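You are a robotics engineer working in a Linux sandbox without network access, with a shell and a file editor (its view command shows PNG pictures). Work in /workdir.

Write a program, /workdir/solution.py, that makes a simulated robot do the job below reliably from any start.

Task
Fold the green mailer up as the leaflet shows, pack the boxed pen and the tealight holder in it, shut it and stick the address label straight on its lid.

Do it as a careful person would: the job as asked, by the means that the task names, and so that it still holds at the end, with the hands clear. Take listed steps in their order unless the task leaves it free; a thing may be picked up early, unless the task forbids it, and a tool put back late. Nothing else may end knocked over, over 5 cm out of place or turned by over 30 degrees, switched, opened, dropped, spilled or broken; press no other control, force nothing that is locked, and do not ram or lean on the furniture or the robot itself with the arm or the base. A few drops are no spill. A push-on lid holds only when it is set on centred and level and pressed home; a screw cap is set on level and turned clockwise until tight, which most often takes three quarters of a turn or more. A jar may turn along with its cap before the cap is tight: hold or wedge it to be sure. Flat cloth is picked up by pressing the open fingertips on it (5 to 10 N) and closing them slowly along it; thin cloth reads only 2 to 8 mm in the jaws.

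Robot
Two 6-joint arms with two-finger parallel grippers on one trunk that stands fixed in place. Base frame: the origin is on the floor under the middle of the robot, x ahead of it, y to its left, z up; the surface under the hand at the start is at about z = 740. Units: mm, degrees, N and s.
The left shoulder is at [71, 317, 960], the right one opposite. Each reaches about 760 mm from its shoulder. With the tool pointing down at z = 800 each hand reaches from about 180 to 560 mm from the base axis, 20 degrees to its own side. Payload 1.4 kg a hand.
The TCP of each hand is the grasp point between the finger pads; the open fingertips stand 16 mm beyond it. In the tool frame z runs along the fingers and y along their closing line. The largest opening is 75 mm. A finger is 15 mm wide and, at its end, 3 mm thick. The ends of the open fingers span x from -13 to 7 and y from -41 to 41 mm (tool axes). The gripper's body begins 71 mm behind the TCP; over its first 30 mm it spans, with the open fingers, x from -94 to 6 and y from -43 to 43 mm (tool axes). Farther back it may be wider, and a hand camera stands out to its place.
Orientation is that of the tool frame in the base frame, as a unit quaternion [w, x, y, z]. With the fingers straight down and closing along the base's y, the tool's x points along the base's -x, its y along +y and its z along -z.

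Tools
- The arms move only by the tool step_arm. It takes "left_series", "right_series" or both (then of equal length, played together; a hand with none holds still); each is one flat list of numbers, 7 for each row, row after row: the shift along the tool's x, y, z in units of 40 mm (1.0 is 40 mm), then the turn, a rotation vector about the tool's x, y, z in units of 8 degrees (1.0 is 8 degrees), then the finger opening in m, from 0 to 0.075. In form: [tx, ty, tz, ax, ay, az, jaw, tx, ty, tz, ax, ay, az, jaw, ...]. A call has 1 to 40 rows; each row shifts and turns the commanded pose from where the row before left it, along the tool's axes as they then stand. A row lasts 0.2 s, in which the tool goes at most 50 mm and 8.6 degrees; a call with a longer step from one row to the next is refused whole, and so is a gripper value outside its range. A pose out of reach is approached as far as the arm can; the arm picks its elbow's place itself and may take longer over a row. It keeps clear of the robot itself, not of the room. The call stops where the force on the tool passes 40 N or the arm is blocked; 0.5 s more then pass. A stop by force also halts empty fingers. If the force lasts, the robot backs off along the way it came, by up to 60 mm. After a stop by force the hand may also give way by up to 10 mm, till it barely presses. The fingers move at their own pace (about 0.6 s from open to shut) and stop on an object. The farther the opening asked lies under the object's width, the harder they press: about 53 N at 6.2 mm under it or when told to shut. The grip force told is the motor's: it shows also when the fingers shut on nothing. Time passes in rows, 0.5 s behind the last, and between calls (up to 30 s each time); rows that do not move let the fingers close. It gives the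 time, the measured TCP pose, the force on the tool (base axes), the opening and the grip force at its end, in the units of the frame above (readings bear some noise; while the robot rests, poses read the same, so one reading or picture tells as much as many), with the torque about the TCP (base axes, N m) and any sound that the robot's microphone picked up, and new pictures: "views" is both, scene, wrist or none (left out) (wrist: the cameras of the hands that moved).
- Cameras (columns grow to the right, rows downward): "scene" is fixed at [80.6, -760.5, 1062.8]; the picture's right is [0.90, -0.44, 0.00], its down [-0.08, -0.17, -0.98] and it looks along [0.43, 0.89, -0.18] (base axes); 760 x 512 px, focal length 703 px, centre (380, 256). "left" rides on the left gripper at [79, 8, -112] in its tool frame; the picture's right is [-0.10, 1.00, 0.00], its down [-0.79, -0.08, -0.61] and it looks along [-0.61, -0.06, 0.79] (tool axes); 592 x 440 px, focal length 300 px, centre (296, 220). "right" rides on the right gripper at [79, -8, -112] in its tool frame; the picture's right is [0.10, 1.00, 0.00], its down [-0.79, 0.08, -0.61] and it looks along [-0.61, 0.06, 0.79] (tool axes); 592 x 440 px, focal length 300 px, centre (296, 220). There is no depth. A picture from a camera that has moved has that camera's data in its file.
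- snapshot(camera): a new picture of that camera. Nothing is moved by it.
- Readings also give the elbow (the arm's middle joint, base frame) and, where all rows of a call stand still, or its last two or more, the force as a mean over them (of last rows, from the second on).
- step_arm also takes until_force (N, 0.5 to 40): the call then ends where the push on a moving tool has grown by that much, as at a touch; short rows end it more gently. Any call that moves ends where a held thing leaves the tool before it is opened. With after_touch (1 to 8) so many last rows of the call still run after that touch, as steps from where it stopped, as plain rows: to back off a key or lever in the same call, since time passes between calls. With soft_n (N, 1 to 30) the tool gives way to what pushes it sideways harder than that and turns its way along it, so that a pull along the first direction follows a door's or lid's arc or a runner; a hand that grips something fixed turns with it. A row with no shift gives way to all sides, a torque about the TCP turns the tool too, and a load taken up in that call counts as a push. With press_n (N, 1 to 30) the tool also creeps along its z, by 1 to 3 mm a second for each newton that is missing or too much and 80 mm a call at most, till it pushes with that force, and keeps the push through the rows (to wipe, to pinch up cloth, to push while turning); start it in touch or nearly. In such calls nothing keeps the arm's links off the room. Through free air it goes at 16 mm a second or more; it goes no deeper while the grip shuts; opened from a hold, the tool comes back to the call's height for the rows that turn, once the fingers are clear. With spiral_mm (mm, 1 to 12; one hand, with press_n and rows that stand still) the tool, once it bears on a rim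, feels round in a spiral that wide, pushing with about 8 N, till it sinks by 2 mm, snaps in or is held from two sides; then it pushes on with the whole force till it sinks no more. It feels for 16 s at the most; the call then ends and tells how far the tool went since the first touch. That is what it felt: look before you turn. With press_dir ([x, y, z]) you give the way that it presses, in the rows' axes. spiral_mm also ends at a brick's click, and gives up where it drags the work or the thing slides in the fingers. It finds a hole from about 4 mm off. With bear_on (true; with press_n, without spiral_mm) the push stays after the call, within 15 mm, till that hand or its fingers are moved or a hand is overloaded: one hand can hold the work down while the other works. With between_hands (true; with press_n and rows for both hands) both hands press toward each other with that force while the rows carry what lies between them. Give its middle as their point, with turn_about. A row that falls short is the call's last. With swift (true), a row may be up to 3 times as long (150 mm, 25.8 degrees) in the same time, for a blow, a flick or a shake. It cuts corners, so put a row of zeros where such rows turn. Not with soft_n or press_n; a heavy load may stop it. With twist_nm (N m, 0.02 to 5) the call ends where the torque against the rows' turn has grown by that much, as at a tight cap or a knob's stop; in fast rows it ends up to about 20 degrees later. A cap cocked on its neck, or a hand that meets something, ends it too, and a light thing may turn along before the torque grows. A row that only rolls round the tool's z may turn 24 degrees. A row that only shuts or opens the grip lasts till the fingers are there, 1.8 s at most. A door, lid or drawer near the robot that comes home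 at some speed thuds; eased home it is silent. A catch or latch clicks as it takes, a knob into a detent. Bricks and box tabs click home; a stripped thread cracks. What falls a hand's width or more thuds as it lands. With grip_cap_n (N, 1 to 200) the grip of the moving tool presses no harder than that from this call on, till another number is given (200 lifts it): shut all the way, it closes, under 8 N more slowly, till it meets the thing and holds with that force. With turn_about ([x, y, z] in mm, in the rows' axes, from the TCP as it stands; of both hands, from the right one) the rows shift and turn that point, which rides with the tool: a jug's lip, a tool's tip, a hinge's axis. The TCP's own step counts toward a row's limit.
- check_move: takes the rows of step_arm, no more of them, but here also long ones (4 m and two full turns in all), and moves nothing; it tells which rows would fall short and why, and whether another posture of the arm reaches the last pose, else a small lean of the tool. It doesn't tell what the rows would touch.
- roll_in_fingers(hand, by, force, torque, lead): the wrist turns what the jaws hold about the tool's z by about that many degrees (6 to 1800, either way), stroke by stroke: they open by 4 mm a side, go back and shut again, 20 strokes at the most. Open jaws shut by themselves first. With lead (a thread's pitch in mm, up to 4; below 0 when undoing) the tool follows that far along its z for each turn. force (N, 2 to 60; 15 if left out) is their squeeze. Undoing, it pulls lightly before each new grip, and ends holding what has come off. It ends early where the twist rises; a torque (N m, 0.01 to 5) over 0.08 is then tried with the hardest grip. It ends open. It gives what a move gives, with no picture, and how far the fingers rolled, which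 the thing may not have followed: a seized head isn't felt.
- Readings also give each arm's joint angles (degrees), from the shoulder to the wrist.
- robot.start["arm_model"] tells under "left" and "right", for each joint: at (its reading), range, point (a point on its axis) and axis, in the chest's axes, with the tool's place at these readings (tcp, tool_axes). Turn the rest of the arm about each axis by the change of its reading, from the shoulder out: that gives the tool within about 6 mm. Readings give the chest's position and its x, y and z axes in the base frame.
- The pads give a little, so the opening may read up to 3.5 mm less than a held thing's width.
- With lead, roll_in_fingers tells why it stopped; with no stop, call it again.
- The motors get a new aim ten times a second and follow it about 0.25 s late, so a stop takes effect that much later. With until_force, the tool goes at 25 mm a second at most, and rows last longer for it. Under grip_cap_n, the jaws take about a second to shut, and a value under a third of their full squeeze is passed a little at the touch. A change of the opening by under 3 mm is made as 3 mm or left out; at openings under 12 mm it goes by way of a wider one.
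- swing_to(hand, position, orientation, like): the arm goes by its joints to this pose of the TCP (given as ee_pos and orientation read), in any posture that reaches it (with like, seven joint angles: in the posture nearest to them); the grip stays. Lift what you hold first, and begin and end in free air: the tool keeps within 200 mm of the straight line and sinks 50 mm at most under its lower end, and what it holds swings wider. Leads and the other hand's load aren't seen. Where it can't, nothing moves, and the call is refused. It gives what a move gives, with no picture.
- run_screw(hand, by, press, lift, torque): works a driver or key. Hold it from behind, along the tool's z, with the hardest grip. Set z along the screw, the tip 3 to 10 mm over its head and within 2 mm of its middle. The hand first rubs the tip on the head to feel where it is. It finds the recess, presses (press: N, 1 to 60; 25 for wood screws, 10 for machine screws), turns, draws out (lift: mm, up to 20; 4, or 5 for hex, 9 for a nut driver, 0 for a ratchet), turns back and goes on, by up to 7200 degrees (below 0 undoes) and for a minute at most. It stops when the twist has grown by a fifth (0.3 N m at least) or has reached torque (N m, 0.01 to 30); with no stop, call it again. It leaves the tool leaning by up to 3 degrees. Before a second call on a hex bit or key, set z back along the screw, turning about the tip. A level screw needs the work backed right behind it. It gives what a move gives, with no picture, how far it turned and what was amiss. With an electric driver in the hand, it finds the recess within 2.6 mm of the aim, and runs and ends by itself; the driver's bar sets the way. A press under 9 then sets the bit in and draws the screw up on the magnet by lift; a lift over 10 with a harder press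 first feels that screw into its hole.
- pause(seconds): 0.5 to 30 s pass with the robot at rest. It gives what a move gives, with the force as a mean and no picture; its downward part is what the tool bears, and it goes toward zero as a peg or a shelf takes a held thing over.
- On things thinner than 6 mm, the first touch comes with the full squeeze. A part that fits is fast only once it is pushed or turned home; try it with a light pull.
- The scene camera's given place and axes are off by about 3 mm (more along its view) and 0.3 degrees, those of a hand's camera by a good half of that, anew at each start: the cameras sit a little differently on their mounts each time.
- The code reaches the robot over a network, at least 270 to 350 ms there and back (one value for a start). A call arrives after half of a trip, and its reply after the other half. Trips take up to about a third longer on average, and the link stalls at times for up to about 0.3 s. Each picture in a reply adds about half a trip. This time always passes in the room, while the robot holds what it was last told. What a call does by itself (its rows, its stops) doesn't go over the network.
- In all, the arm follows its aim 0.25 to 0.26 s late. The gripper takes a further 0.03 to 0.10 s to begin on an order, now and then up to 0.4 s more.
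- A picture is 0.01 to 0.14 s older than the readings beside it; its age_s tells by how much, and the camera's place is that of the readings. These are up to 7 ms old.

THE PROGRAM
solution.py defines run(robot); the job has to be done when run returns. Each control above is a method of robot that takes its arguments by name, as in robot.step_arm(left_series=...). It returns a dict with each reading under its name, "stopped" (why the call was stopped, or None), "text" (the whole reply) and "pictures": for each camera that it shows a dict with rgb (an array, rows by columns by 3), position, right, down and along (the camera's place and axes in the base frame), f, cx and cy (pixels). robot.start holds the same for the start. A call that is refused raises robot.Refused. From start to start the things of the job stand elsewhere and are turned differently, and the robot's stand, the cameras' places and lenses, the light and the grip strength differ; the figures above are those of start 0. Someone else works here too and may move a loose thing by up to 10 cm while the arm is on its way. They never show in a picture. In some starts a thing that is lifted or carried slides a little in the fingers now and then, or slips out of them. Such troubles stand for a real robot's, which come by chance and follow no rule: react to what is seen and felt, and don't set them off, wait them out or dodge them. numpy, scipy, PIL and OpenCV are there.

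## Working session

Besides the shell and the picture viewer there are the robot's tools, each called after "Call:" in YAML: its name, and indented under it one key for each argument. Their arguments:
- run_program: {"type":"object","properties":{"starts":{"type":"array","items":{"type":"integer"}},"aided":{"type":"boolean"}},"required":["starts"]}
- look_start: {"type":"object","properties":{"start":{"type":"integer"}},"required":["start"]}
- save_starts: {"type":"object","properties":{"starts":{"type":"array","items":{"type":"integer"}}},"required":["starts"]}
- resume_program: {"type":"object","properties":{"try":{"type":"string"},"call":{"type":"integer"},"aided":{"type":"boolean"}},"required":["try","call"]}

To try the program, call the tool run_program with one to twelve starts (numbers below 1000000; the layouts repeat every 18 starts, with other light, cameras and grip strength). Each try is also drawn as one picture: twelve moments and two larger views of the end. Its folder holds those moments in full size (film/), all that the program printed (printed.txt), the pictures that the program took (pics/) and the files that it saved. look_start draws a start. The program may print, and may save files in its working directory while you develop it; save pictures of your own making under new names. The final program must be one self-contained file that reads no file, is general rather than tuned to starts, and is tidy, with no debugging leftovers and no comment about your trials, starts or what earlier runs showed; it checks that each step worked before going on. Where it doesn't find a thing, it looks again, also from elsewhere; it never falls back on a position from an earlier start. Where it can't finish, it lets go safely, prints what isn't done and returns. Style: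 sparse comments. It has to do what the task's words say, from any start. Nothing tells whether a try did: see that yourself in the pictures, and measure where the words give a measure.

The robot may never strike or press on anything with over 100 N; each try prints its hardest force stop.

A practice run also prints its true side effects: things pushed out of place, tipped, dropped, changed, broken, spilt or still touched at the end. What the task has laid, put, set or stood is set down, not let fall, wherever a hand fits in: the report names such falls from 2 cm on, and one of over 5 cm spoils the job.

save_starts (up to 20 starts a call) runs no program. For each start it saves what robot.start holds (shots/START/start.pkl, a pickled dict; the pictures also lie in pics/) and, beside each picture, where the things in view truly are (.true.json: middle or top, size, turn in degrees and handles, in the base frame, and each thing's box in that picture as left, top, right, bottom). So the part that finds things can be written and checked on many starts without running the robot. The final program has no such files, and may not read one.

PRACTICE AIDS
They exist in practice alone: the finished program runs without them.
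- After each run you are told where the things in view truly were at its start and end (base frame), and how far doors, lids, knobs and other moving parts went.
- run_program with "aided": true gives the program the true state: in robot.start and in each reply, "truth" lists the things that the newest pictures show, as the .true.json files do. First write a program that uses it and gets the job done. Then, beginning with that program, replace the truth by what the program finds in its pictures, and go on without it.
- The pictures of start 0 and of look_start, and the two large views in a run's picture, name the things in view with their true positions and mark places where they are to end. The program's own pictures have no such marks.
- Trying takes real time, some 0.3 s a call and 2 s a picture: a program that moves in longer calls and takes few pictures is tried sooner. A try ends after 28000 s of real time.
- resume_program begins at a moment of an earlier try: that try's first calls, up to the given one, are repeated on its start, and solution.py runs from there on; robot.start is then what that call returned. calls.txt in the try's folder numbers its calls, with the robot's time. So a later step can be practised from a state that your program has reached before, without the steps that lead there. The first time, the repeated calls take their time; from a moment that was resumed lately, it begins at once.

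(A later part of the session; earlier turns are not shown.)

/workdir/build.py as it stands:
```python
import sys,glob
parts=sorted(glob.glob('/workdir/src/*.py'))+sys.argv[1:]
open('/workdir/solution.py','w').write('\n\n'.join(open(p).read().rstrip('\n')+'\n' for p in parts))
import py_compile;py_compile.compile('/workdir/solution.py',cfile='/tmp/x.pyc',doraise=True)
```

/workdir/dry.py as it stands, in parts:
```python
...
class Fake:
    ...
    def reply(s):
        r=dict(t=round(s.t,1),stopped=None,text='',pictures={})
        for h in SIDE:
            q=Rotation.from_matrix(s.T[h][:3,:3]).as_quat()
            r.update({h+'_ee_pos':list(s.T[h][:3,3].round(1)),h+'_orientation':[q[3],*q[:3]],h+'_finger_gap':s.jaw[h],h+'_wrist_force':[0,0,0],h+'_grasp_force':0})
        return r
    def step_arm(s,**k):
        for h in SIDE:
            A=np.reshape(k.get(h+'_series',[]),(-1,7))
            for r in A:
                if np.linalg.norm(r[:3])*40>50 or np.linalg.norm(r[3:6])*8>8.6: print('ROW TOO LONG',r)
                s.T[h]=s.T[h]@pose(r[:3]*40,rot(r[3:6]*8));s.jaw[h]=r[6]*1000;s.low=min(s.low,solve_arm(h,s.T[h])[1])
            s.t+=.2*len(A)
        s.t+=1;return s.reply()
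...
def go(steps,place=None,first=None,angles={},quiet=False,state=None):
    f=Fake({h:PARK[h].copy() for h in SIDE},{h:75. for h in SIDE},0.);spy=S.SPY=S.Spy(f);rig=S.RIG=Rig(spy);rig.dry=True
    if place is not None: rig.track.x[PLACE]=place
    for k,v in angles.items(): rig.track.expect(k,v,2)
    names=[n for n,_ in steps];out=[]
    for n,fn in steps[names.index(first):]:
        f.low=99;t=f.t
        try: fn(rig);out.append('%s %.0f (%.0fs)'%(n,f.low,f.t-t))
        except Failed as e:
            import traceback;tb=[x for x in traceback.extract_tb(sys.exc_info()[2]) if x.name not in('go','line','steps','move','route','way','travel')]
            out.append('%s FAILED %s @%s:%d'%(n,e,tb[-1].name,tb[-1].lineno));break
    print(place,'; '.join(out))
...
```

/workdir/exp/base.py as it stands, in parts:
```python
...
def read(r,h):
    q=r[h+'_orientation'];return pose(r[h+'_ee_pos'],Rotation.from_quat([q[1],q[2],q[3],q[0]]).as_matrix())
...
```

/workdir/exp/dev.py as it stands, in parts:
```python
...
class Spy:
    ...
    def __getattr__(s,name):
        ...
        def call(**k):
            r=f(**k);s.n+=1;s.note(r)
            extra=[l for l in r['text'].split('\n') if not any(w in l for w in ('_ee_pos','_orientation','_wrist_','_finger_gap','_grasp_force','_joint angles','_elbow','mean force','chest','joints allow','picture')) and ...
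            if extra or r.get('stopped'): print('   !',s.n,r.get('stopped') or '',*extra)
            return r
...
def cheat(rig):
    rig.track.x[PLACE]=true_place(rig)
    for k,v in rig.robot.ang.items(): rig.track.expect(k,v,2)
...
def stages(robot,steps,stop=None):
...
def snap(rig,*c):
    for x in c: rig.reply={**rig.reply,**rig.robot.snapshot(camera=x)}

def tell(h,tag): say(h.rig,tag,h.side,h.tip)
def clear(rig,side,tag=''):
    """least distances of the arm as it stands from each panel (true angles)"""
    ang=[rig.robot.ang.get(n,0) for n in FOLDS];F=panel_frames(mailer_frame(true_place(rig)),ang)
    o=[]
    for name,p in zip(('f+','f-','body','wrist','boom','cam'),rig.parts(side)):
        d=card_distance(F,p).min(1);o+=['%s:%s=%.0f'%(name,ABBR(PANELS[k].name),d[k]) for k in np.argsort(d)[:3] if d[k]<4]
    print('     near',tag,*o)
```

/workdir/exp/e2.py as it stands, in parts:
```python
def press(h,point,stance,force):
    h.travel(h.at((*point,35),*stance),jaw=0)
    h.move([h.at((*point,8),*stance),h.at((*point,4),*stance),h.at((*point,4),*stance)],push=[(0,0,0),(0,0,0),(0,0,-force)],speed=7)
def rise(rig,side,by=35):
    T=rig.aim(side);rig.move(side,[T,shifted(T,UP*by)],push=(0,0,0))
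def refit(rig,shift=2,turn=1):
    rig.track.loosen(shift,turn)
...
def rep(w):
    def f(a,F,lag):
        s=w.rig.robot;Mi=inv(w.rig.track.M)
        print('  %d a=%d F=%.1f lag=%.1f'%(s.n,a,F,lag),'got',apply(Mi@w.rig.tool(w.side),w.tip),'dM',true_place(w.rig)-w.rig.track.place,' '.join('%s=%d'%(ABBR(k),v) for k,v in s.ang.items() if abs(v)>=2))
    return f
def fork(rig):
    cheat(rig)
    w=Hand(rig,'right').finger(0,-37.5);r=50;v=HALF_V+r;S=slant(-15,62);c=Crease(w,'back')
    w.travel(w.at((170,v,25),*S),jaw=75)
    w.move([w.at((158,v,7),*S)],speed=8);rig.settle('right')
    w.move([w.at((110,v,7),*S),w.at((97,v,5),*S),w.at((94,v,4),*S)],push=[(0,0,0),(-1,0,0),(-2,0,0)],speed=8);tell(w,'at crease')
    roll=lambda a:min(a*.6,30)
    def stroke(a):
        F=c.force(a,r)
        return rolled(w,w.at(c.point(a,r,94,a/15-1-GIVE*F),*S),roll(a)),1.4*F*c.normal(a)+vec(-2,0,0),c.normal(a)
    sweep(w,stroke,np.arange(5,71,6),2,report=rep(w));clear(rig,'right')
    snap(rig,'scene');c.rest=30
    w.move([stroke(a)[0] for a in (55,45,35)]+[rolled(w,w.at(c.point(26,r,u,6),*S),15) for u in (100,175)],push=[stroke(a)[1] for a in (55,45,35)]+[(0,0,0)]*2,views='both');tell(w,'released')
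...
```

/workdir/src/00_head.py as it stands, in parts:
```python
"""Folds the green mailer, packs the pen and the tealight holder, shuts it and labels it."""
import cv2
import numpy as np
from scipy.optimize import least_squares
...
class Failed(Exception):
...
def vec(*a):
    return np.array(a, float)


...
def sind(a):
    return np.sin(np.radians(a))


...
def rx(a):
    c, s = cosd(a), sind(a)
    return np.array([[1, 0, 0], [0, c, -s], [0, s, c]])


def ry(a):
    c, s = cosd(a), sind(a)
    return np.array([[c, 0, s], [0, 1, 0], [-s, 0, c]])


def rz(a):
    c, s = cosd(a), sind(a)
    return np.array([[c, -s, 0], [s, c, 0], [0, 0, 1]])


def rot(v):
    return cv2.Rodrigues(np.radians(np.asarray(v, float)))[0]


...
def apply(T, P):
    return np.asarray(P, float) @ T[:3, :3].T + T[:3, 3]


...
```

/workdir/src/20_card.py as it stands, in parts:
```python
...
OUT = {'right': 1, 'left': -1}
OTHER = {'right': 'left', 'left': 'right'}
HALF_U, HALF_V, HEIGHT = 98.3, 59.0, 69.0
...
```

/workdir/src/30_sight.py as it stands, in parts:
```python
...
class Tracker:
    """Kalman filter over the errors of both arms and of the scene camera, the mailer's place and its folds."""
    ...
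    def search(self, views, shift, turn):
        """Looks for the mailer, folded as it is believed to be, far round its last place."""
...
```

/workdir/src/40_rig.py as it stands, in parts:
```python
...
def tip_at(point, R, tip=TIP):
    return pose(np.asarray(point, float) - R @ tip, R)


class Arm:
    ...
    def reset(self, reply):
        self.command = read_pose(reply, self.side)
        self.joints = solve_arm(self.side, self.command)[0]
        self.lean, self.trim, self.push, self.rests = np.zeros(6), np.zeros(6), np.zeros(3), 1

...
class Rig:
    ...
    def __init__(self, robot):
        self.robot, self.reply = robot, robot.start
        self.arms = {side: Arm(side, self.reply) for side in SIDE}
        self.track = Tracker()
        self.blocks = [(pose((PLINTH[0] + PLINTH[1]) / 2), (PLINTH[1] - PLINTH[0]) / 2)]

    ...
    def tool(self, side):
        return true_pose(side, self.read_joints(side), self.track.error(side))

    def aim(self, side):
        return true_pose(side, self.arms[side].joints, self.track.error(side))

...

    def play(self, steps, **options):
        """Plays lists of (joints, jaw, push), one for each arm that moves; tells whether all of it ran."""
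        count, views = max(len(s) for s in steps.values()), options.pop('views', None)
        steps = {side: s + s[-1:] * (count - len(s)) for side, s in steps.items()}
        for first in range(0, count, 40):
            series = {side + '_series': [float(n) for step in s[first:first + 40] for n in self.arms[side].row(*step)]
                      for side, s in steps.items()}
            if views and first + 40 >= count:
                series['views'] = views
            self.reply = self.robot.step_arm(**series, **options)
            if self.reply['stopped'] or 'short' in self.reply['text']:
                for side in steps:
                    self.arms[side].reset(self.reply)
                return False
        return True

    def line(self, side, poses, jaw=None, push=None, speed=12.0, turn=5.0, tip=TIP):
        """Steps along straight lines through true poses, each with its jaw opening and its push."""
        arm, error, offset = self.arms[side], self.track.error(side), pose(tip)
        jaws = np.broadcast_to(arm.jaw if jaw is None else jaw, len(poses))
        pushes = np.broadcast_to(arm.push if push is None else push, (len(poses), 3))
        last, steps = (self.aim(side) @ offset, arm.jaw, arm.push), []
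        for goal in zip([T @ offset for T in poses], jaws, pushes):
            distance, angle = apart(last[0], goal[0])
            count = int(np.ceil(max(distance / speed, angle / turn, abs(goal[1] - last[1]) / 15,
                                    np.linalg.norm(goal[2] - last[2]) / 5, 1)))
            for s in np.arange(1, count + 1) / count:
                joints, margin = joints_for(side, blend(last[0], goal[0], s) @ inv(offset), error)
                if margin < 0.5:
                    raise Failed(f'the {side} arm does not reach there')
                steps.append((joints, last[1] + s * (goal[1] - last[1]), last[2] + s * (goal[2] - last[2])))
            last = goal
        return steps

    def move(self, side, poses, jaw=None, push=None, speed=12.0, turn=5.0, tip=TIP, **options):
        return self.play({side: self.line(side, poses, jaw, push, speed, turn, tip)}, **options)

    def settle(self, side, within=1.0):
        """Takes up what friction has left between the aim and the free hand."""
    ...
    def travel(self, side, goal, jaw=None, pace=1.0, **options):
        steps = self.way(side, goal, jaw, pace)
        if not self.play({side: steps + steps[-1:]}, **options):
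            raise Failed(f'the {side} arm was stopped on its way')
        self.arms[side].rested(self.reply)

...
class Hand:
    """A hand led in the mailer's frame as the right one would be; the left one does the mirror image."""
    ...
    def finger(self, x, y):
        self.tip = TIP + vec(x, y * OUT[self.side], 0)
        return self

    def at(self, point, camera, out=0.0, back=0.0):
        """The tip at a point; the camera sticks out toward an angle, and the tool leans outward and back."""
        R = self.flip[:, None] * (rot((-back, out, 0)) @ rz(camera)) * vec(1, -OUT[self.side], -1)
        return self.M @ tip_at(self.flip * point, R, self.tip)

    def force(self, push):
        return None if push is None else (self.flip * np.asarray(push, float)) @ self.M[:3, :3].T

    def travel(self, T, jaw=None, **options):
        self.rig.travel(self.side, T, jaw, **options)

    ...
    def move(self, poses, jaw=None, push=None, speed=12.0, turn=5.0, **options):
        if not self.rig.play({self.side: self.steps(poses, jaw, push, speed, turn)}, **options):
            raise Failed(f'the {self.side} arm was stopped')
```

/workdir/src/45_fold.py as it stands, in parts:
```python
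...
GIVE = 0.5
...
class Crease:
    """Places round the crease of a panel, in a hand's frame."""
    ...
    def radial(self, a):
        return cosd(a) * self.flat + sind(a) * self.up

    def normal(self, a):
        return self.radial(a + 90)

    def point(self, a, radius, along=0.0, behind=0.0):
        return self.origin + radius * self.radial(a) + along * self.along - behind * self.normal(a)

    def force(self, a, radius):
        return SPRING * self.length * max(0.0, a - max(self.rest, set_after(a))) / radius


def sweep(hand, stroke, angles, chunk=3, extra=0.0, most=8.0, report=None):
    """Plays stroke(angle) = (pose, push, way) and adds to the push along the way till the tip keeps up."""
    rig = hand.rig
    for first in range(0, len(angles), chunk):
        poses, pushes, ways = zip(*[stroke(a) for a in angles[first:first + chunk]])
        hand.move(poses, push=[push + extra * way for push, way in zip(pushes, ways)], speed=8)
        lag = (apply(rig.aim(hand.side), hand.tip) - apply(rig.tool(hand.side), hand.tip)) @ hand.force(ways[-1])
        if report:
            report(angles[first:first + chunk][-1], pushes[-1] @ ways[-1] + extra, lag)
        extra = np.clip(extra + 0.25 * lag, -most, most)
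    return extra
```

```bash
cd /workdir && python3 - <<'E'
s=open('src/40_rig.py').read()
old=s[s.index("    def at(self, point, camera"):s.index("    def force(self, push)")]
new='''    def put(self, point, R):
        return self.M @ tip_at(self.flip * point, self.flip[:, None] * R * vec(1, OUT[self.side], 1), self.tip)

    def at(self, point, camera, out=0.0, back=0.0):
        """The tip at a point; the camera sticks out toward an angle, and the tool leans outward and back."""
        return self.put(point, rot((-back, out, 0)) @ rz(camera) @ rx(180))

'''
s=s.replace(old,new);open('src/40_rig.py','w').write(s)
s=open('src/45_fold.py').read()
old=s[s.index("def sweep("):]
new='''def sweep(hand, stroke, angles, chunk=2, extra=0.0, most=8.0, report=None):
    """Plays stroke(angle) = (pose, jaw, push, way) and adds to the push along the way till the tip keeps up."""
    rig = hand.rig
    for first in range(0, len(angles), chunk):
        poses, jaws, pushes, ways = zip(*[stroke(a) for a in angles[first:first + chunk]])
        hand.move(poses, jaws, [push + extra * way for push, way in zip(pushes, ways)], speed=8)
        lag = (apply(rig.aim(hand.side), hand.tip) - apply(rig.tool(hand.side), hand.tip)) @ hand.force(ways[-1])
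        if report:
            report(angles[first:first + chunk][-1], pushes[-1] @ ways[-1] + extra, lag)
        extra = np.clip(extra + 0.2 * lag, -most, most)
    return extra


def ramp(x, table):
    """The row for x in a table whose first column rises."""
    table = np.array(table, float)
    return [np.interp(x, table[:, 0], column) for column in table.T[1:]]
'''
s=s.replace(old,new);open('src/45_fold.py','w').write(s)
s=open('/workdir/exp/e2.py').read()
a=s.index("def fork(rig)");
s=s[:a]+"""def beside(a,out,up,twist): return rx(a)@ry(out)@rz(up)@rx(twist)@np.array([[0,0,-1],[1,0,0],[0,-1,0.]])
def fork(rig):
    cheat(rig)
    w=Hand(rig,'right').finger(0,-37.5);r=50;c=Crease(w,'back')
    R=lambda a:beside(a,*ramp(a,[(0,-28,-15,180),(30,-26,-5,168),(60,-25,8,155),(90,-22,18,145)]))
    at=lambda u,z:w.put((u,HALF_V+r,z),R(0))
    w.travel(at(170,25),jaw=75)
    w.move([at(158,7)],speed=8);rig.settle('right')
    w.move([at(110,7),at(97,5),at(94,4)],push=[(0,0,0),(-1,0,0),(-2,0,0)],speed=8);tell(w,'at crease')
    def stroke(a):
        F=c.force(a,r)
        return w.put(c.point(a,r,94,a/20-1-GIVE*F),R(a)),75,1.6*F*c.normal(a)+vec(-2,0,0),c.normal(a)
    sweep(w,stroke,np.arange(5,90,7.5),2,report=rep(w));clear(rig,'right')
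    snap(rig,'scene');c.rest=42
    A=(75,62,50)
    w.move([stroke(a)[0] for a in A]+[w.put(c.point(36,r,u,6),R(36)) for u in (100,175)],push=[stroke(a)[2] for a in A]+[(0,0,0)]*2,views='both');tell(w,'released')
def hold2(rig):
    rise(rig,'left');h=Hand(rig,'left');press(h,(-55,-50),(0,40,-15),20);tell(h,'hold')
def over(rig):
    cheat(rig)
    w=Hand(rig,'right');r=54;c=Crease(w,'back');a0=c.rest-2
    T=[(40,-28,30,40,75,.3),(60,-10,30,20,50,.4),(75,5,30,12,22,.4),(90,15,30,10,14,.4),(115,27,24,5,14,1),(130,32,18,0,14,.8),(155,38,14,0,14,.3)]
    def stroke(a,u=88,gap=0):
        out,up,twist,jaw,down=ramp(a,T);F=c.force(a,r)
        return w.finger(0,jaw/2).put(c.point(a,r,u,1.5+6*sind(twist)-GIVE*F+gap),beside(a,out,up,twist)),jaw,F*(1.3*c.normal(a)-down*c.radial(a)),c.normal(a)
    w.travel(stroke(a0,175)[0],jaw=75)
    w.move([stroke(a0)[0]],push=(-1,0,0),speed=8,views='both');tell(w,'in');clear(rig,'right')
    extra=sweep(w,stroke,np.linspace(c.rest+6,120,12),2,report=rep(w));clear(rig,'right');clear(rig,'left');snap(rig,'scene')
    if rig.robot.ang['back']<108: raise Failed('stuck')
    h=Hand(rig,'left');H=(0,40,-15)
    h.move([h.at((-55,-50,4),*H),h.at((-45,-55,15),*H),h.at((100,-65,40),*H),h.at((200,-65,90),*H)],push=(0,0,0),speed=25);tell(w,'left gone')
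    sweep(w,stroke,np.arange(126,157,6),2,extra,report=rep(w));clear(rig,'right');snap(rig,'scene')
    A=(140,125,110,95,85);c.rest=82
    w.move([stroke(a)[0] for a in A]+[stroke(80,175)[0]],push=[stroke(a)[2] for a in A]+[(0,0,0)],views='both');tell(w,'released')
STEPS=[('find',find_blank),('square',square),('lift',lift),('hold',hold),('fork',fork),('hold2',hold2),('over',over)]
DRY_ANGLES={'back':42}
def run(robot): stages(robot,STEPS)
"""
open('/workdir/exp/e2.py','w').write(s)
E
python3 build.py exp/dev.py exp/e2.py && sed -i 's/spy=S.SPY=S.Spy(f);/spy=S.SPY=S.Spy(f);spy.ang={n:150 for n in FOLDS};/' dry.py && python3 dry.py hold 349,-9,-86
```

```text
(349, -9, -86) hold 33 (6s); fork 19 (21s); hold2 42 (7s); over 10 (33s)
```

Call:
resume_program:
  try: "031_start3"
  call: 33
  aided: true

```text
start 3: the program ran to its end; ended at 159 s after 20 calls; force stops 0; side effects: ml box is still touched; ml box right back ear is still touched; picture: runs/036_start3/film.png
truly, at the start (base frame, mm): green mailer middle [384.0, -3.0, 741.0], turned -75.0 degrees; boxed pen middle [456.0, 402.0, 758.0], turned -58.0 degrees; green mailer inside top [387.0, -2.0, 743.0], turned -75.0 degrees; tealight holder middle [388.0, 339.0, 759.0], turned -60.0 degrees; address label middle [360.0, -433.0, 815.0], turned -111.0 degrees; green mailer right front ear middle [326.0, -144.0, 741.0], turned to -0.0 degrees (shut 90.0, open 0.0); green mailer front wall middle [294.0, -27.0, 741.0], turned to 0.0 degrees (shut 90.0, open 0.0); green mailer right outer wall middle [418.0, -131.0, 741.0], turned to -0.0 degrees (shut 90.0, open 0.0); green mailer left inner wall middle [330.0, 198.0, 741.0], turned to 0.0 degrees (shut 90.0, open 0.0);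 green mailer left wall top middle [339.0, 162.0, 741.0], turned to 0.0 degrees (shut 90.0, open 0.0); green mailer right wall top middle [428.0, -168.0, 741.0], turned to 0.0 degrees (shut 90.0, open 0.0); green mailer left outer wall middle [349.0, 126.0, 741.0], turned to -0.0 degrees (shut 90.0, open 0.0); green mailer right inner wall middle [437.0, -204.0, 741.0], turned to 0.0 degrees (shut 90.0, open 0.0); green mailer left back ear middle [441.0, 138.0, 741.0], turned to 0.0 degrees (shut 90.0, open 0.0); green mailer left front ear middle [263.0, 91.0, 741.0], turned to -0.0 degrees (shut 90.0, open 0.0); green mailer right back ear middle [504.0, -96.0, 741.0], turned to 0.0 degrees (shut 90.0, open 0.0)
truly, at the end (base frame, mm): green mailer middle [299.0, -17.0, 744.0], turned -84.0 degrees; boxed pen middle [456.0, 402.0, 758.0], turned -58.0 degrees; green mailer inside top [303.0, -16.0, 745.0], turned -84.0 degrees; address label middle [360.0, -433.0, 815.0], turned -111.0 degrees; green mailer right back ear middle [391.0, -128.0, 772.0], turned to -15.5 degrees (shut 90.0, open 0.0); green mailer right lid wing middle [422.0, -117.0, 860.0], turned to 1.3 degrees (shut 90.0, open 0.0); green mailer right outer wall middle [313.0, -149.0, 744.0], turned to -0.0 degrees (shut 90.0, open 0.0); green mailer back wall middle [373.0, -9.0, 777.0], turned to 63.1 degrees (shut 90.0, open 0.0); green mailer front wall middle [206.0, -26.0, 742.0], turned to 1.2 degrees (shut 90.0, open 0.0); green mailer right front ear middle [220.0, -147.0, 742.0], turned to 0.0 degrees (shut 90.0, open 0.0); green mailer right wall top middle [317.0, -186.0, 744.0], turned to -0.1 degrees (shut 90.0, open 0.0); green mailer lid middle [411.0, -5.0, 860.0], turned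 to 0.3 degrees (shut 90.0, open 0.0); green mailer right inner wall middle [321.0, -223.0, 744.0], turned to 0.1 degrees (shut 90.0, open 0.0); green mailer left outer wall middle [285.0, 116.0, 744.0], turned to 0.1 degrees (shut 90.0, open 0.0); green mailer tuck flap middle [448.0, -1.0, 940.0], turned to -0.0 degrees (shut 90.0, open 0.0); green mailer left back ear middle [359.0, 112.0, 775.0], turned to 0.0 degrees (shut 90.0, open 0.0)
truly, parts that move: green mailer right front ear turns from 90 (shut) to 0 (open) degrees: -0 at the start, -0 to -0 on the way, 0 at the end; green mailer front wall turns from 90 (shut) to 0 (open) degrees: 0 at the start, 0 to 1.2 on the way, 1.2 at the end; green mailer right outer wall turns from 90 (shut) to 0 (open) degrees: -0 at the start, -0 to -0 on the way, -0 at the end; green mailer left inner wall turns from 90 (shut) to 0 (open) degrees: 0 at the start, 0 to 0 on the way, 0 at the end; green mailer left wall top turns from 90 (shut) to 0 (open) degrees: 0 at the start, 0 to 0.2 on the way, 0.2 at the end; green mailer right wall top turns from 90 (shut) to 0 (open) degrees: 0 at the start, -0.1 to 0.4 on the way, -0.1 at the end; green mailer left outer wall turns from 90 (shut) to 0 (open) degrees: -0 at the start, -0 to 0.2 on the way, 0.1 at the end; green mailer right inner wall turns from 90 (shut) to 0 (open) degrees: 0 at the start, 0 to 0.1 on the way, 0.1 at the end
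resume 116.3_[3 off 0.4
36 at crease aim [ 94. 109.   4.] got [ 97.8 109.8   4.3] F [ 3.3 -6.2  3.9] gap 75.1 dM [0. 0. 0.] Rbe=27
  37 a=12 F=4.6 lag=2.5 got [ 97.5 110.1  11.9] dM [0. 0. 0.] Rbe=27 back=6
  38 a=27 F=7.8 lag=6.5 got [ 97.  107.3  21.3] dM [0. 0. 0.] Rbe=28 back=16
  39 a=42 F=11.3 lag=5.4 got [ 95.9 100.2  34.2] dM [0. 0. 0.] Rbe=29 back=33
  40 a=57 F=14.5 lag=3.9 got [94.6 88.8 44.2] dM [0. 0. 0.] Rbe=29 back=51
  41 a=72 F=17.5 lag=1.0 got [94.  74.  51.2] dM [0. 0. 0.] Rbe=29 back=69
  42 a=87 F=19.9 lag=-12.5 got [92.2 47.  49.1] dM [-2.  2. -2.] Rbe=24 back=95
     near  f-:Rbe=-1 f-:back=0 body:Rw=2
   ! 43  taken
44 released aim [175.  103.   25.8] got [175.6 103.7  25.3] F [-2.  -3.9  2.1] gap 75.1 dM [-2.  2. -2.] Rbe=15 back=41
== fork done: call 44 t 136
47 hold aim [ 55. -50.   4.] got [ 53.1 -50.7   3.5] F [-7.3 -4.3 24.4] gap 0.0 dM [ 0.  1. -1.] Rbe=15 back=40
== hold2 done: call 47 t 143
49 in aim [ 88.  104.4  31. ] got [ 89.7 104.3  30.5] F [ 3.5  6.7 -4.2] gap 75.1 dM [ 0. -1.  0.] Rbe=15 back=41
     near  f+:Rbe=-1 f+:Rw=-0 f+:back=-0
  50 a=53 F=3.5 lag=-1.5 got [87.9 91.5 42.8] dM [ 0. -1.  0.] Rbe=15 back=56
  51 a=66 F=6.8 lag=-7.7 got [87.5 72.7 51.6] dM [ 0. -1.  0.] Rbe=15 back=74
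  52 a=80 F=8.9 lag=-10.3 got [87.2 56.  52.7] dM [ 0. -1. -1.] Rbe=2 back=91
   ! 53 stopped in row 4 (right hand): the held thing left the tool; the commanded pose is now the measured one stopped in row 4 (right hand): the held thing left the tool; the commanded pose is now the measured one
Traceback (most recent call last):
  File "solution.py", line 981, in stages
    f(rig)
    ~^^^^^
  File "solution.py", line 1080, in over
    extra=sweep(w,stroke,np.linspace(c.rest+6,120,12),2,report=rep(w));clear(rig,'right');clear(rig,'left');snap(rig,'scene')
  File "solution.py", line 865, in sweep
    hand.move(poses, jaws, [push + extra * way for push, way in zip(pushes, ways)], speed=8)
    ~~~~~~~~~^^^^^^^^^^^^^^^^^^^^^^^^^^^^^^^^^^^^^^^^^^^^^^^^^^^^^^^^^^^^^^^^^^^^^^^^^^^^^^^
  File "solution.py", line 816, in move
    raise Failed(f'the {self.side} arm was stopped')
<run_path>.Failed: the right arm was stopped
```

```bash
cd /workdir
python3 - <<'E'
s=open('src/40_rig.py').read()
old=s[s.index("    def play(self, steps"):s.index("    def line(self, side")]
new='''    def play(self, steps, watch=False, **options):
        """Plays lists of (joints, jaw, push), one for each arm that moves; tells whether all of it ran."""
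        count, views = max(len(s) for s in steps.values()), options.pop('views', None)
        steps = {side: s + s[-1:] * (count - len(s)) for side, s in steps.items()}
        if self.holder and self.holder not in steps:
            arm = self.arms[self.holder]
            steps[self.holder] = [(arm.joints, arm.jaw, np.r_[-0.6 * push[:2], arm.push[2]])
                                  for _, _, push in steps[OTHER[self.holder]]]
        first = 0
        while first < count:
            series = {side + '_series': [float(n) for step in s[first:first + 40] for n in self.arms[side].rows(*step)]
                      for side, s in steps.items()}
            if views and first + 40 >= count:
                series['views'] = views
            self.reply = self.robot.step_arm(**series, **options)
            if not self.reply['stopped'] and 'short' not in self.reply['text']:
                first += 40
                continue
            for side in steps:
                self.arms[side].reset(self.reply)
            slip = re.search(r'row (\\d+).*held thing left', self.reply['text'])
            if watch or not slip:
                return False
            first += int(slip[1]) - 1
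        return True

'''
s=s.replace(old,new).replace("self.track = Tracker()\n","self.track, self.holder = Tracker(), None\n")
open('src/40_rig.py','w').write(s)
E
grep -n "def row" -A 12 src/40_rig.py; grep -n "stopped" runs/036_start3/printed.txt | head
```

```text
29:    def row(self, joints, jaw, push):
30-        """Rows that take the joints there, allowing for their friction and for a push on something."""
31-        self.lean = np.clip(self.lean + (joints - self.joints) / 0.15, -1, 1)
32-        self.trim *= np.exp(-np.abs(joints - self.joints) / 10)
33-        self.joints, self.jaw, self.push = joints, jaw, push
34-        T, points, axes = chain(self.side, joints)
35-        torque = np.cross(axes, apply(T, TIP) - points) @ push / 1000
36-        goal = chain(self.side, joints + self.lean * LAG + self.trim + np.degrees(torque / STIFFNESS))[0]
37-        step, self.command = inv(self.command) @ goal, goal
38-        return list(step[:3, 3] / 40) + list(rotvec(step[:3, :3]) / 8) + [np.clip(jaw, 0, 75) / 1000]
39-
40-
41-class Rig:
20:   ! 53 stopped in row 4 (right hand): the held thing left the tool; the commanded pose is now the measured one stopped in row 4 (right hand): the held thing left the tool; the commanded pose is now the measured one
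31:    raise Failed(f'the {self.side} arm was stopped')
32:<run_path>.Failed: the right arm was stopped
```

```bash
cd /workdir && python3 - <<'E'
s=open('src/40_rig.py').read()
old=s[s.index("        first = 0\n        while first < count:"):s.index("    def line(self, side")]
new='''        while count:
            series = {side + '_series': [float(n) for step in s[:40] for n in self.arms[side].row(*step)]
                      for side, s in steps.items()}
            if views and count <= 40:
                series['views'] = views
            self.reply = self.robot.step_arm(**series, **options)
            if self.reply['stopped'] or 'short' in self.reply['text']:
                for side in steps:
                    self.arms[side].reset(self.reply)
                slip = re.search(r'row (\\d+).*held thing left', self.reply['text'])
                if watch or not slip:
                    return False
                steps = {side: self.arms[side].lead_in(s[int(slip[1]) - 1:]) for side, s in steps.items()}
            else:
                steps = {side: s[40:] for side, s in steps.items()}
            count = max(len(s) for s in steps.values())
        return True

'''
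s=s.replace(old,new)
s=s.replace('''    def row(self, joints, jaw, push):''','''    def lead_in(self, steps):
        joints, jaw, push = steps[0]
        return [(self.joints + s * (joints - self.joints), jaw, s * push) for s in (0.25, 0.5, 0.75)] + steps

    def row(self, joints, jaw, push):''')
open('src/40_rig.py','w').write(s)
s=open('src/00_head.py').read()
s=s.replace('import cv2\n','import re\n\nimport cv2\n');open('src/00_head.py','w').write(s)
s=open('src/45_fold.py').read()
s=s.replace("extra + 0.2 * lag","extra + 0.25 * lag");open('src/45_fold.py','w').write(s)
s=open('exp/dev.py').read()
s=s.replace("if extra or r.get('stopped'): print('   !',s.n,r.get('stopped') or '',*extra)","if r.get('stopped'): print('   !',s.n,r['stopped'][:70],'FL',r['left_wrist_force'],'FR',r['right_wrist_force'])\n            elif extra and extra!=['taken']: print('   !',s.n,*extra)")
open('exp/dev.py','w').write(s)
s=open('/workdir/exp/e2.py').read()
s=s.replace("push=[(0,0,0),(0,0,0),(0,0,-force)],speed=7)","push=[(0,0,0),(0,0,0),(0,0,-force)],speed=7);h.rig.holder=h.side")
s=s.replace("def rise(rig,side,by=35):\n","def rise(rig,side,by=35):\n    rig.holder=None\n")
s=s.replace("def fork(rig):\n    cheat(rig)","def fork(rig):\n    cheat(rig);rig.holder='left'")
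s=s.replace("1.6*F*c.normal(a)+vec(-2,0,0)","min(2*F,9)*c.normal(a)+vec(-2,0,0)").replace("sweep(w,stroke,np.arange(5,90,7.5),2,report=rep(w))","sweep(w,stroke,np.arange(8,89,10),1,report=rep(w))")
s=s.replace("F*(1.3*c.normal(a)-down*c.radial(a))","F*(.8*c.normal(a)-down*c.radial(a))").replace("np.linspace(c.rest+6,120,12),2,","np.linspace(c.rest+10,120,8),1,")
s=s.replace("    h=Hand(rig,'left');H=(0,40,-15)\n","    h=Hand(rig,'left');H=(0,40,-15);rig.holder=None\n").replace("np.arange(126,157,6),2,extra","np.arange(128,157,9),1,extra")
s=s.replace("if rig.robot.ang['back']<108","if rig.robot.ang['back']<108 and not getattr(rig,'dry',0)")
open('/workdir/exp/e2.py','w').write(s)
E
python3 build.py exp/dev.py exp/e2.py && python3 dry.py hold 349,-9,-86
```

```text
(349, -9, -86) hold 33 (6s); fork 19 (36s); hold2 42 (7s); over 10 (45s)
```

Call:
resume_program:
  try: "031_start3"
  call: 33
  aided: true

```text
start 3: the program ran to its end; ended at 161 s after 23 calls; force stops 0; side effects: ml box is still touched; ml box back is still touched; picture: runs/037_start3/film.png
truly, at the start (base frame, mm): green mailer middle [384.0, -3.0, 741.0], turned -75.0 degrees; boxed pen middle [456.0, 402.0, 758.0], turned -58.0 degrees; green mailer inside top [387.0, -2.0, 743.0], turned -75.0 degrees; tealight holder middle [388.0, 339.0, 759.0], turned -60.0 degrees; address label middle [360.0, -433.0, 815.0], turned -111.0 degrees; green mailer right front ear middle [326.0, -144.0, 741.0], turned to -0.0 degrees (shut 90.0, open 0.0); green mailer front wall middle [294.0, -27.0, 741.0], turned to 0.0 degrees (shut 90.0, open 0.0); green mailer right outer wall middle [418.0, -131.0, 741.0], turned to -0.0 degrees (shut 90.0, open 0.0); green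 mailer left inner wall middle [330.0, 198.0, 741.0], turned to 0.0 degrees (shut 90.0, open 0.0); green mailer left wall top middle [339.0, 162.0, 741.0], turned to 0.0 degrees (shut 90.0, open 0.0); green mailer right wall top middle [428.0, -168.0, 741.0], turned to 0.0 degrees (shut 90.0, open 0.0); green mailer left outer wall middle [349.0, 126.0, 741.0], turned to -0.0 degrees (shut 90.0, open 0.0); green mailer right inner wall middle [437.0, -204.0, 741.0], turned to 0.0 degrees (shut 90.0, open 0.0); green mailer left back ear middle [441.0, 138.0, 741.0], turned to 0.0 degrees (shut 90.0, open 0.0); green mailer left front ear middle [263.0, 91.0, 741.0], turned to -0.0 degrees (shut 90.0, open 0.0); green mailer right back ear middle [504.0, -96.0, 741.0], turned to 0.0 degrees (shut 90.0, open 0.0)
truly, at the end (base frame, mm): green mailer middle [346.0, -9.0, 742.0], turned -87.0 degrees; boxed pen middle [456.0, 402.0, 758.0], turned -58.0 degrees; green mailer inside top [350.0, -8.0, 743.0], turned -87.0 degrees; address label middle [360.0, -433.0, 815.0], turned -111.0 degrees; green mailer right back ear middle [429.0, -124.0, 772.0], turned to 15.6 degrees (shut 90.0, open 0.0); green mailer front wall middle [253.0, -14.0, 742.0], turned to 0.1 degrees (shut 90.0, open 0.0); green mailer right lid wing middle [496.0, -113.0, 836.0], turned to -0.5 degrees (shut 90.0, open 0.0); green mailer right front ear middle [261.0, -135.0, 742.0], turned to 0.0 degrees (shut 90.0, open 0.0); green mailer right outer wall middle [354.0, -141.0, 742.0], turned to -0.1 degrees (shut 90.0, open 0.0); green mailer back wall middle [428.0, -4.0, 768.0], turned to 48.3 degrees (shut 90.0, open 0.0); green mailer right wall top middle [356.0, -179.0, 742.0], turned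 to 0.1 degrees (shut 90.0, open 0.0); green mailer lid middle [490.0, 0.0, 836.0], turned to -0.8 degrees (shut 90.0, open 0.0); green mailer right inner wall middle [358.0, -216.0, 742.0], turned to -0.0 degrees (shut 90.0, open 0.0); green mailer left front ear middle [248.0, 107.0, 742.0], turned to 0.3 degrees (shut 90.0, open 0.0); green mailer tuck flap middle [549.0, 3.0, 901.0], turned to -0.0 degrees (shut 90.0, open 0.0); green mailer left outer wall middle [339.0, 124.0, 742.0], turned to 0.3 degrees (shut 90.0, open 0.0)
truly, parts that move: green mailer right front ear turns from 90 (shut) to 0 (open) degrees: -0 at the start, -0 to -0 on the way, 0 at the end; green mailer front wall turns from 90 (shut) to 0 (open) degrees: 0 at the start, 0 to 0.1 on the way, 0.1 at the end; green mailer right outer wall turns from 90 (shut) to 0 (open) degrees: -0 at the start, -0.1 to -0 on the way, -0.1 at the end; green mailer left inner wall turns from 90 (shut) to 0 (open) degrees: 0 at the start, 0 to 0 on the way, 0 at the end; green mailer left wall top turns from 90 (shut) to 0 (open) degrees: 0 at the start, 0 to 0.2 on the way, 0.2 at the end; green mailer right wall top turns from 90 (shut) to 0 (open) degrees: 0 at the start, 0 to 0.1 on the way, 0.1 at the end; green mailer left outer wall turns from 90 (shut) to 0 (open) degrees: -0 at the start, -0 to 0.3 on the way, 0.3 at the end; green mailer right inner wall turns from 90 (shut) to 0 (open) degrees: 0 at the start, 0 to 0 on the way, -0 at the end
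resume 116.3_[3 off 0.4
39 at crease aim [ 94. 109.   4.] got [ 98.  110.3   4.7] F [4.5 2.3 1.8] gap 75.1 dM [0. 0. 0.] Rbe=28
  40 a=8 F=3.6 lag=1.6 got [ 97.5 110.3   8.4] dM [0. 0. 0.] Rbe=27 back=3
  41 a=18 F=7.8 lag=2.4 got [ 96.5 109.4  17.2] dM [0. 0. 0.] Rbe=29 back=12
  42 a=28 F=10.0 lag=4.2 got [ 96.2 106.9  24.2] dM [0. 0. 0.] Rbe=29 back=20
  43 a=38 F=11.0 lag=4.1 got [ 95.8 102.1  32.1] dM [0. 0. 0.] Rbe=29 back=30
  44 a=48 F=12.1 lag=4.8 got [94.9 96.6 38.6] dM [0. 0. 0.] Rbe=29 back=41
  45 a=58 F=13.3 lag=4.0 got [94.6 88.8 44.8] dM [0. 0. 0.] Rbe=29 back=52
  46 a=68 F=14.3 lag=1.4 got [94.2 78.4 50.1] dM [0. 0. 0.] Rbe=28 back=66
  47 a=78 F=14.6 lag=-0.1 got [93.8 68.2 53. ] dM [0. 0. 0.] Rbe=27 back=78
  48 a=88 F=14.6 lag=-3.6 got [93.1 55.5 51.9] dM [0. 0. 0.] Rbe=21 back=95
     near  f-:Rbe=-1 f-:back=-0
50 released aim [175.  103.   25.8] got [176.3 103.3  25.5] F [-2.8 -3.8  2.3] gap 75.1 dM [0. 0. 0.] Rbe=15 back=41
== fork done: call 50 t 143
53 hold aim [ 55. -50.   4.] got [ 52.1 -51.6   3.1] F [-9.9 -4.  27.7] gap 0.0 dM [ 2. -1.  0.] Rbe=15 back=40
== hold2 done: call 53 t 150
55 in aim [ 88.  104.6  30.6] got [ 88.3 105.2  30.6] F [ 1.8  5.7 -1.7] gap 75.1 dM [0. 0. 0.] Rbe=15 back=40
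     near  f+:Rw=-1 f+:Rbe=-1 f+:back=-1
   ! 56 stopped in row 2 (left hand): the arm was blocked (hand on something o FL [0.6, -1.1, 0.1] FR [-0.5, -0.3, -0.1]
Traceback (most recent call last):
  File "solution.py", line 998, in stages
    f(rig)
    ~^^^^^
  File "solution.py", line 1098, in over
    extra=sweep(w,stroke,np.linspace(c.rest+10,120,8),1,report=rep(w));clear(rig,'right');clear(rig,'left');snap(rig,'scene')
  File "solution.py", line 881, in sweep
    hand.move(poses, jaws, [push + extra * way for push, way in zip(pushes, ways)], speed=8)
    ~~~~~~~~~^^^^^^^^^^^^^^^^^^^^^^^^^^^^^^^^^^^^^^^^^^^^^^^^^^^^^^^^^^^^^^^^^^^^^^^^^^^^^^^
  File "solution.py", line 832, in move
    raise Failed(f'the {self.side} arm was stopped')
<run_path>.Failed: the right arm was stopped
```

```bash
cd /workdir && ls && wc -l src/*.py exp/*.py
```

```text
build.py
dry.py
exp
mont.py
pics
runs
sheet.py
shots
solution.py
src
start0
tmp
  103 src/00_head.py
  113 src/10_kin.py
   97 src/20_card.py
  271 src/30_sight.py
  240 src/40_rig.py
   58 src/45_fold.py
   38 src/50_job.py
   40 exp/base.py
   42 exp/collect.py
   79 exp/dev.py
   26 exp/e1.py
   92 exp/e2.py
   37 exp/e3.py
 1236 total
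```

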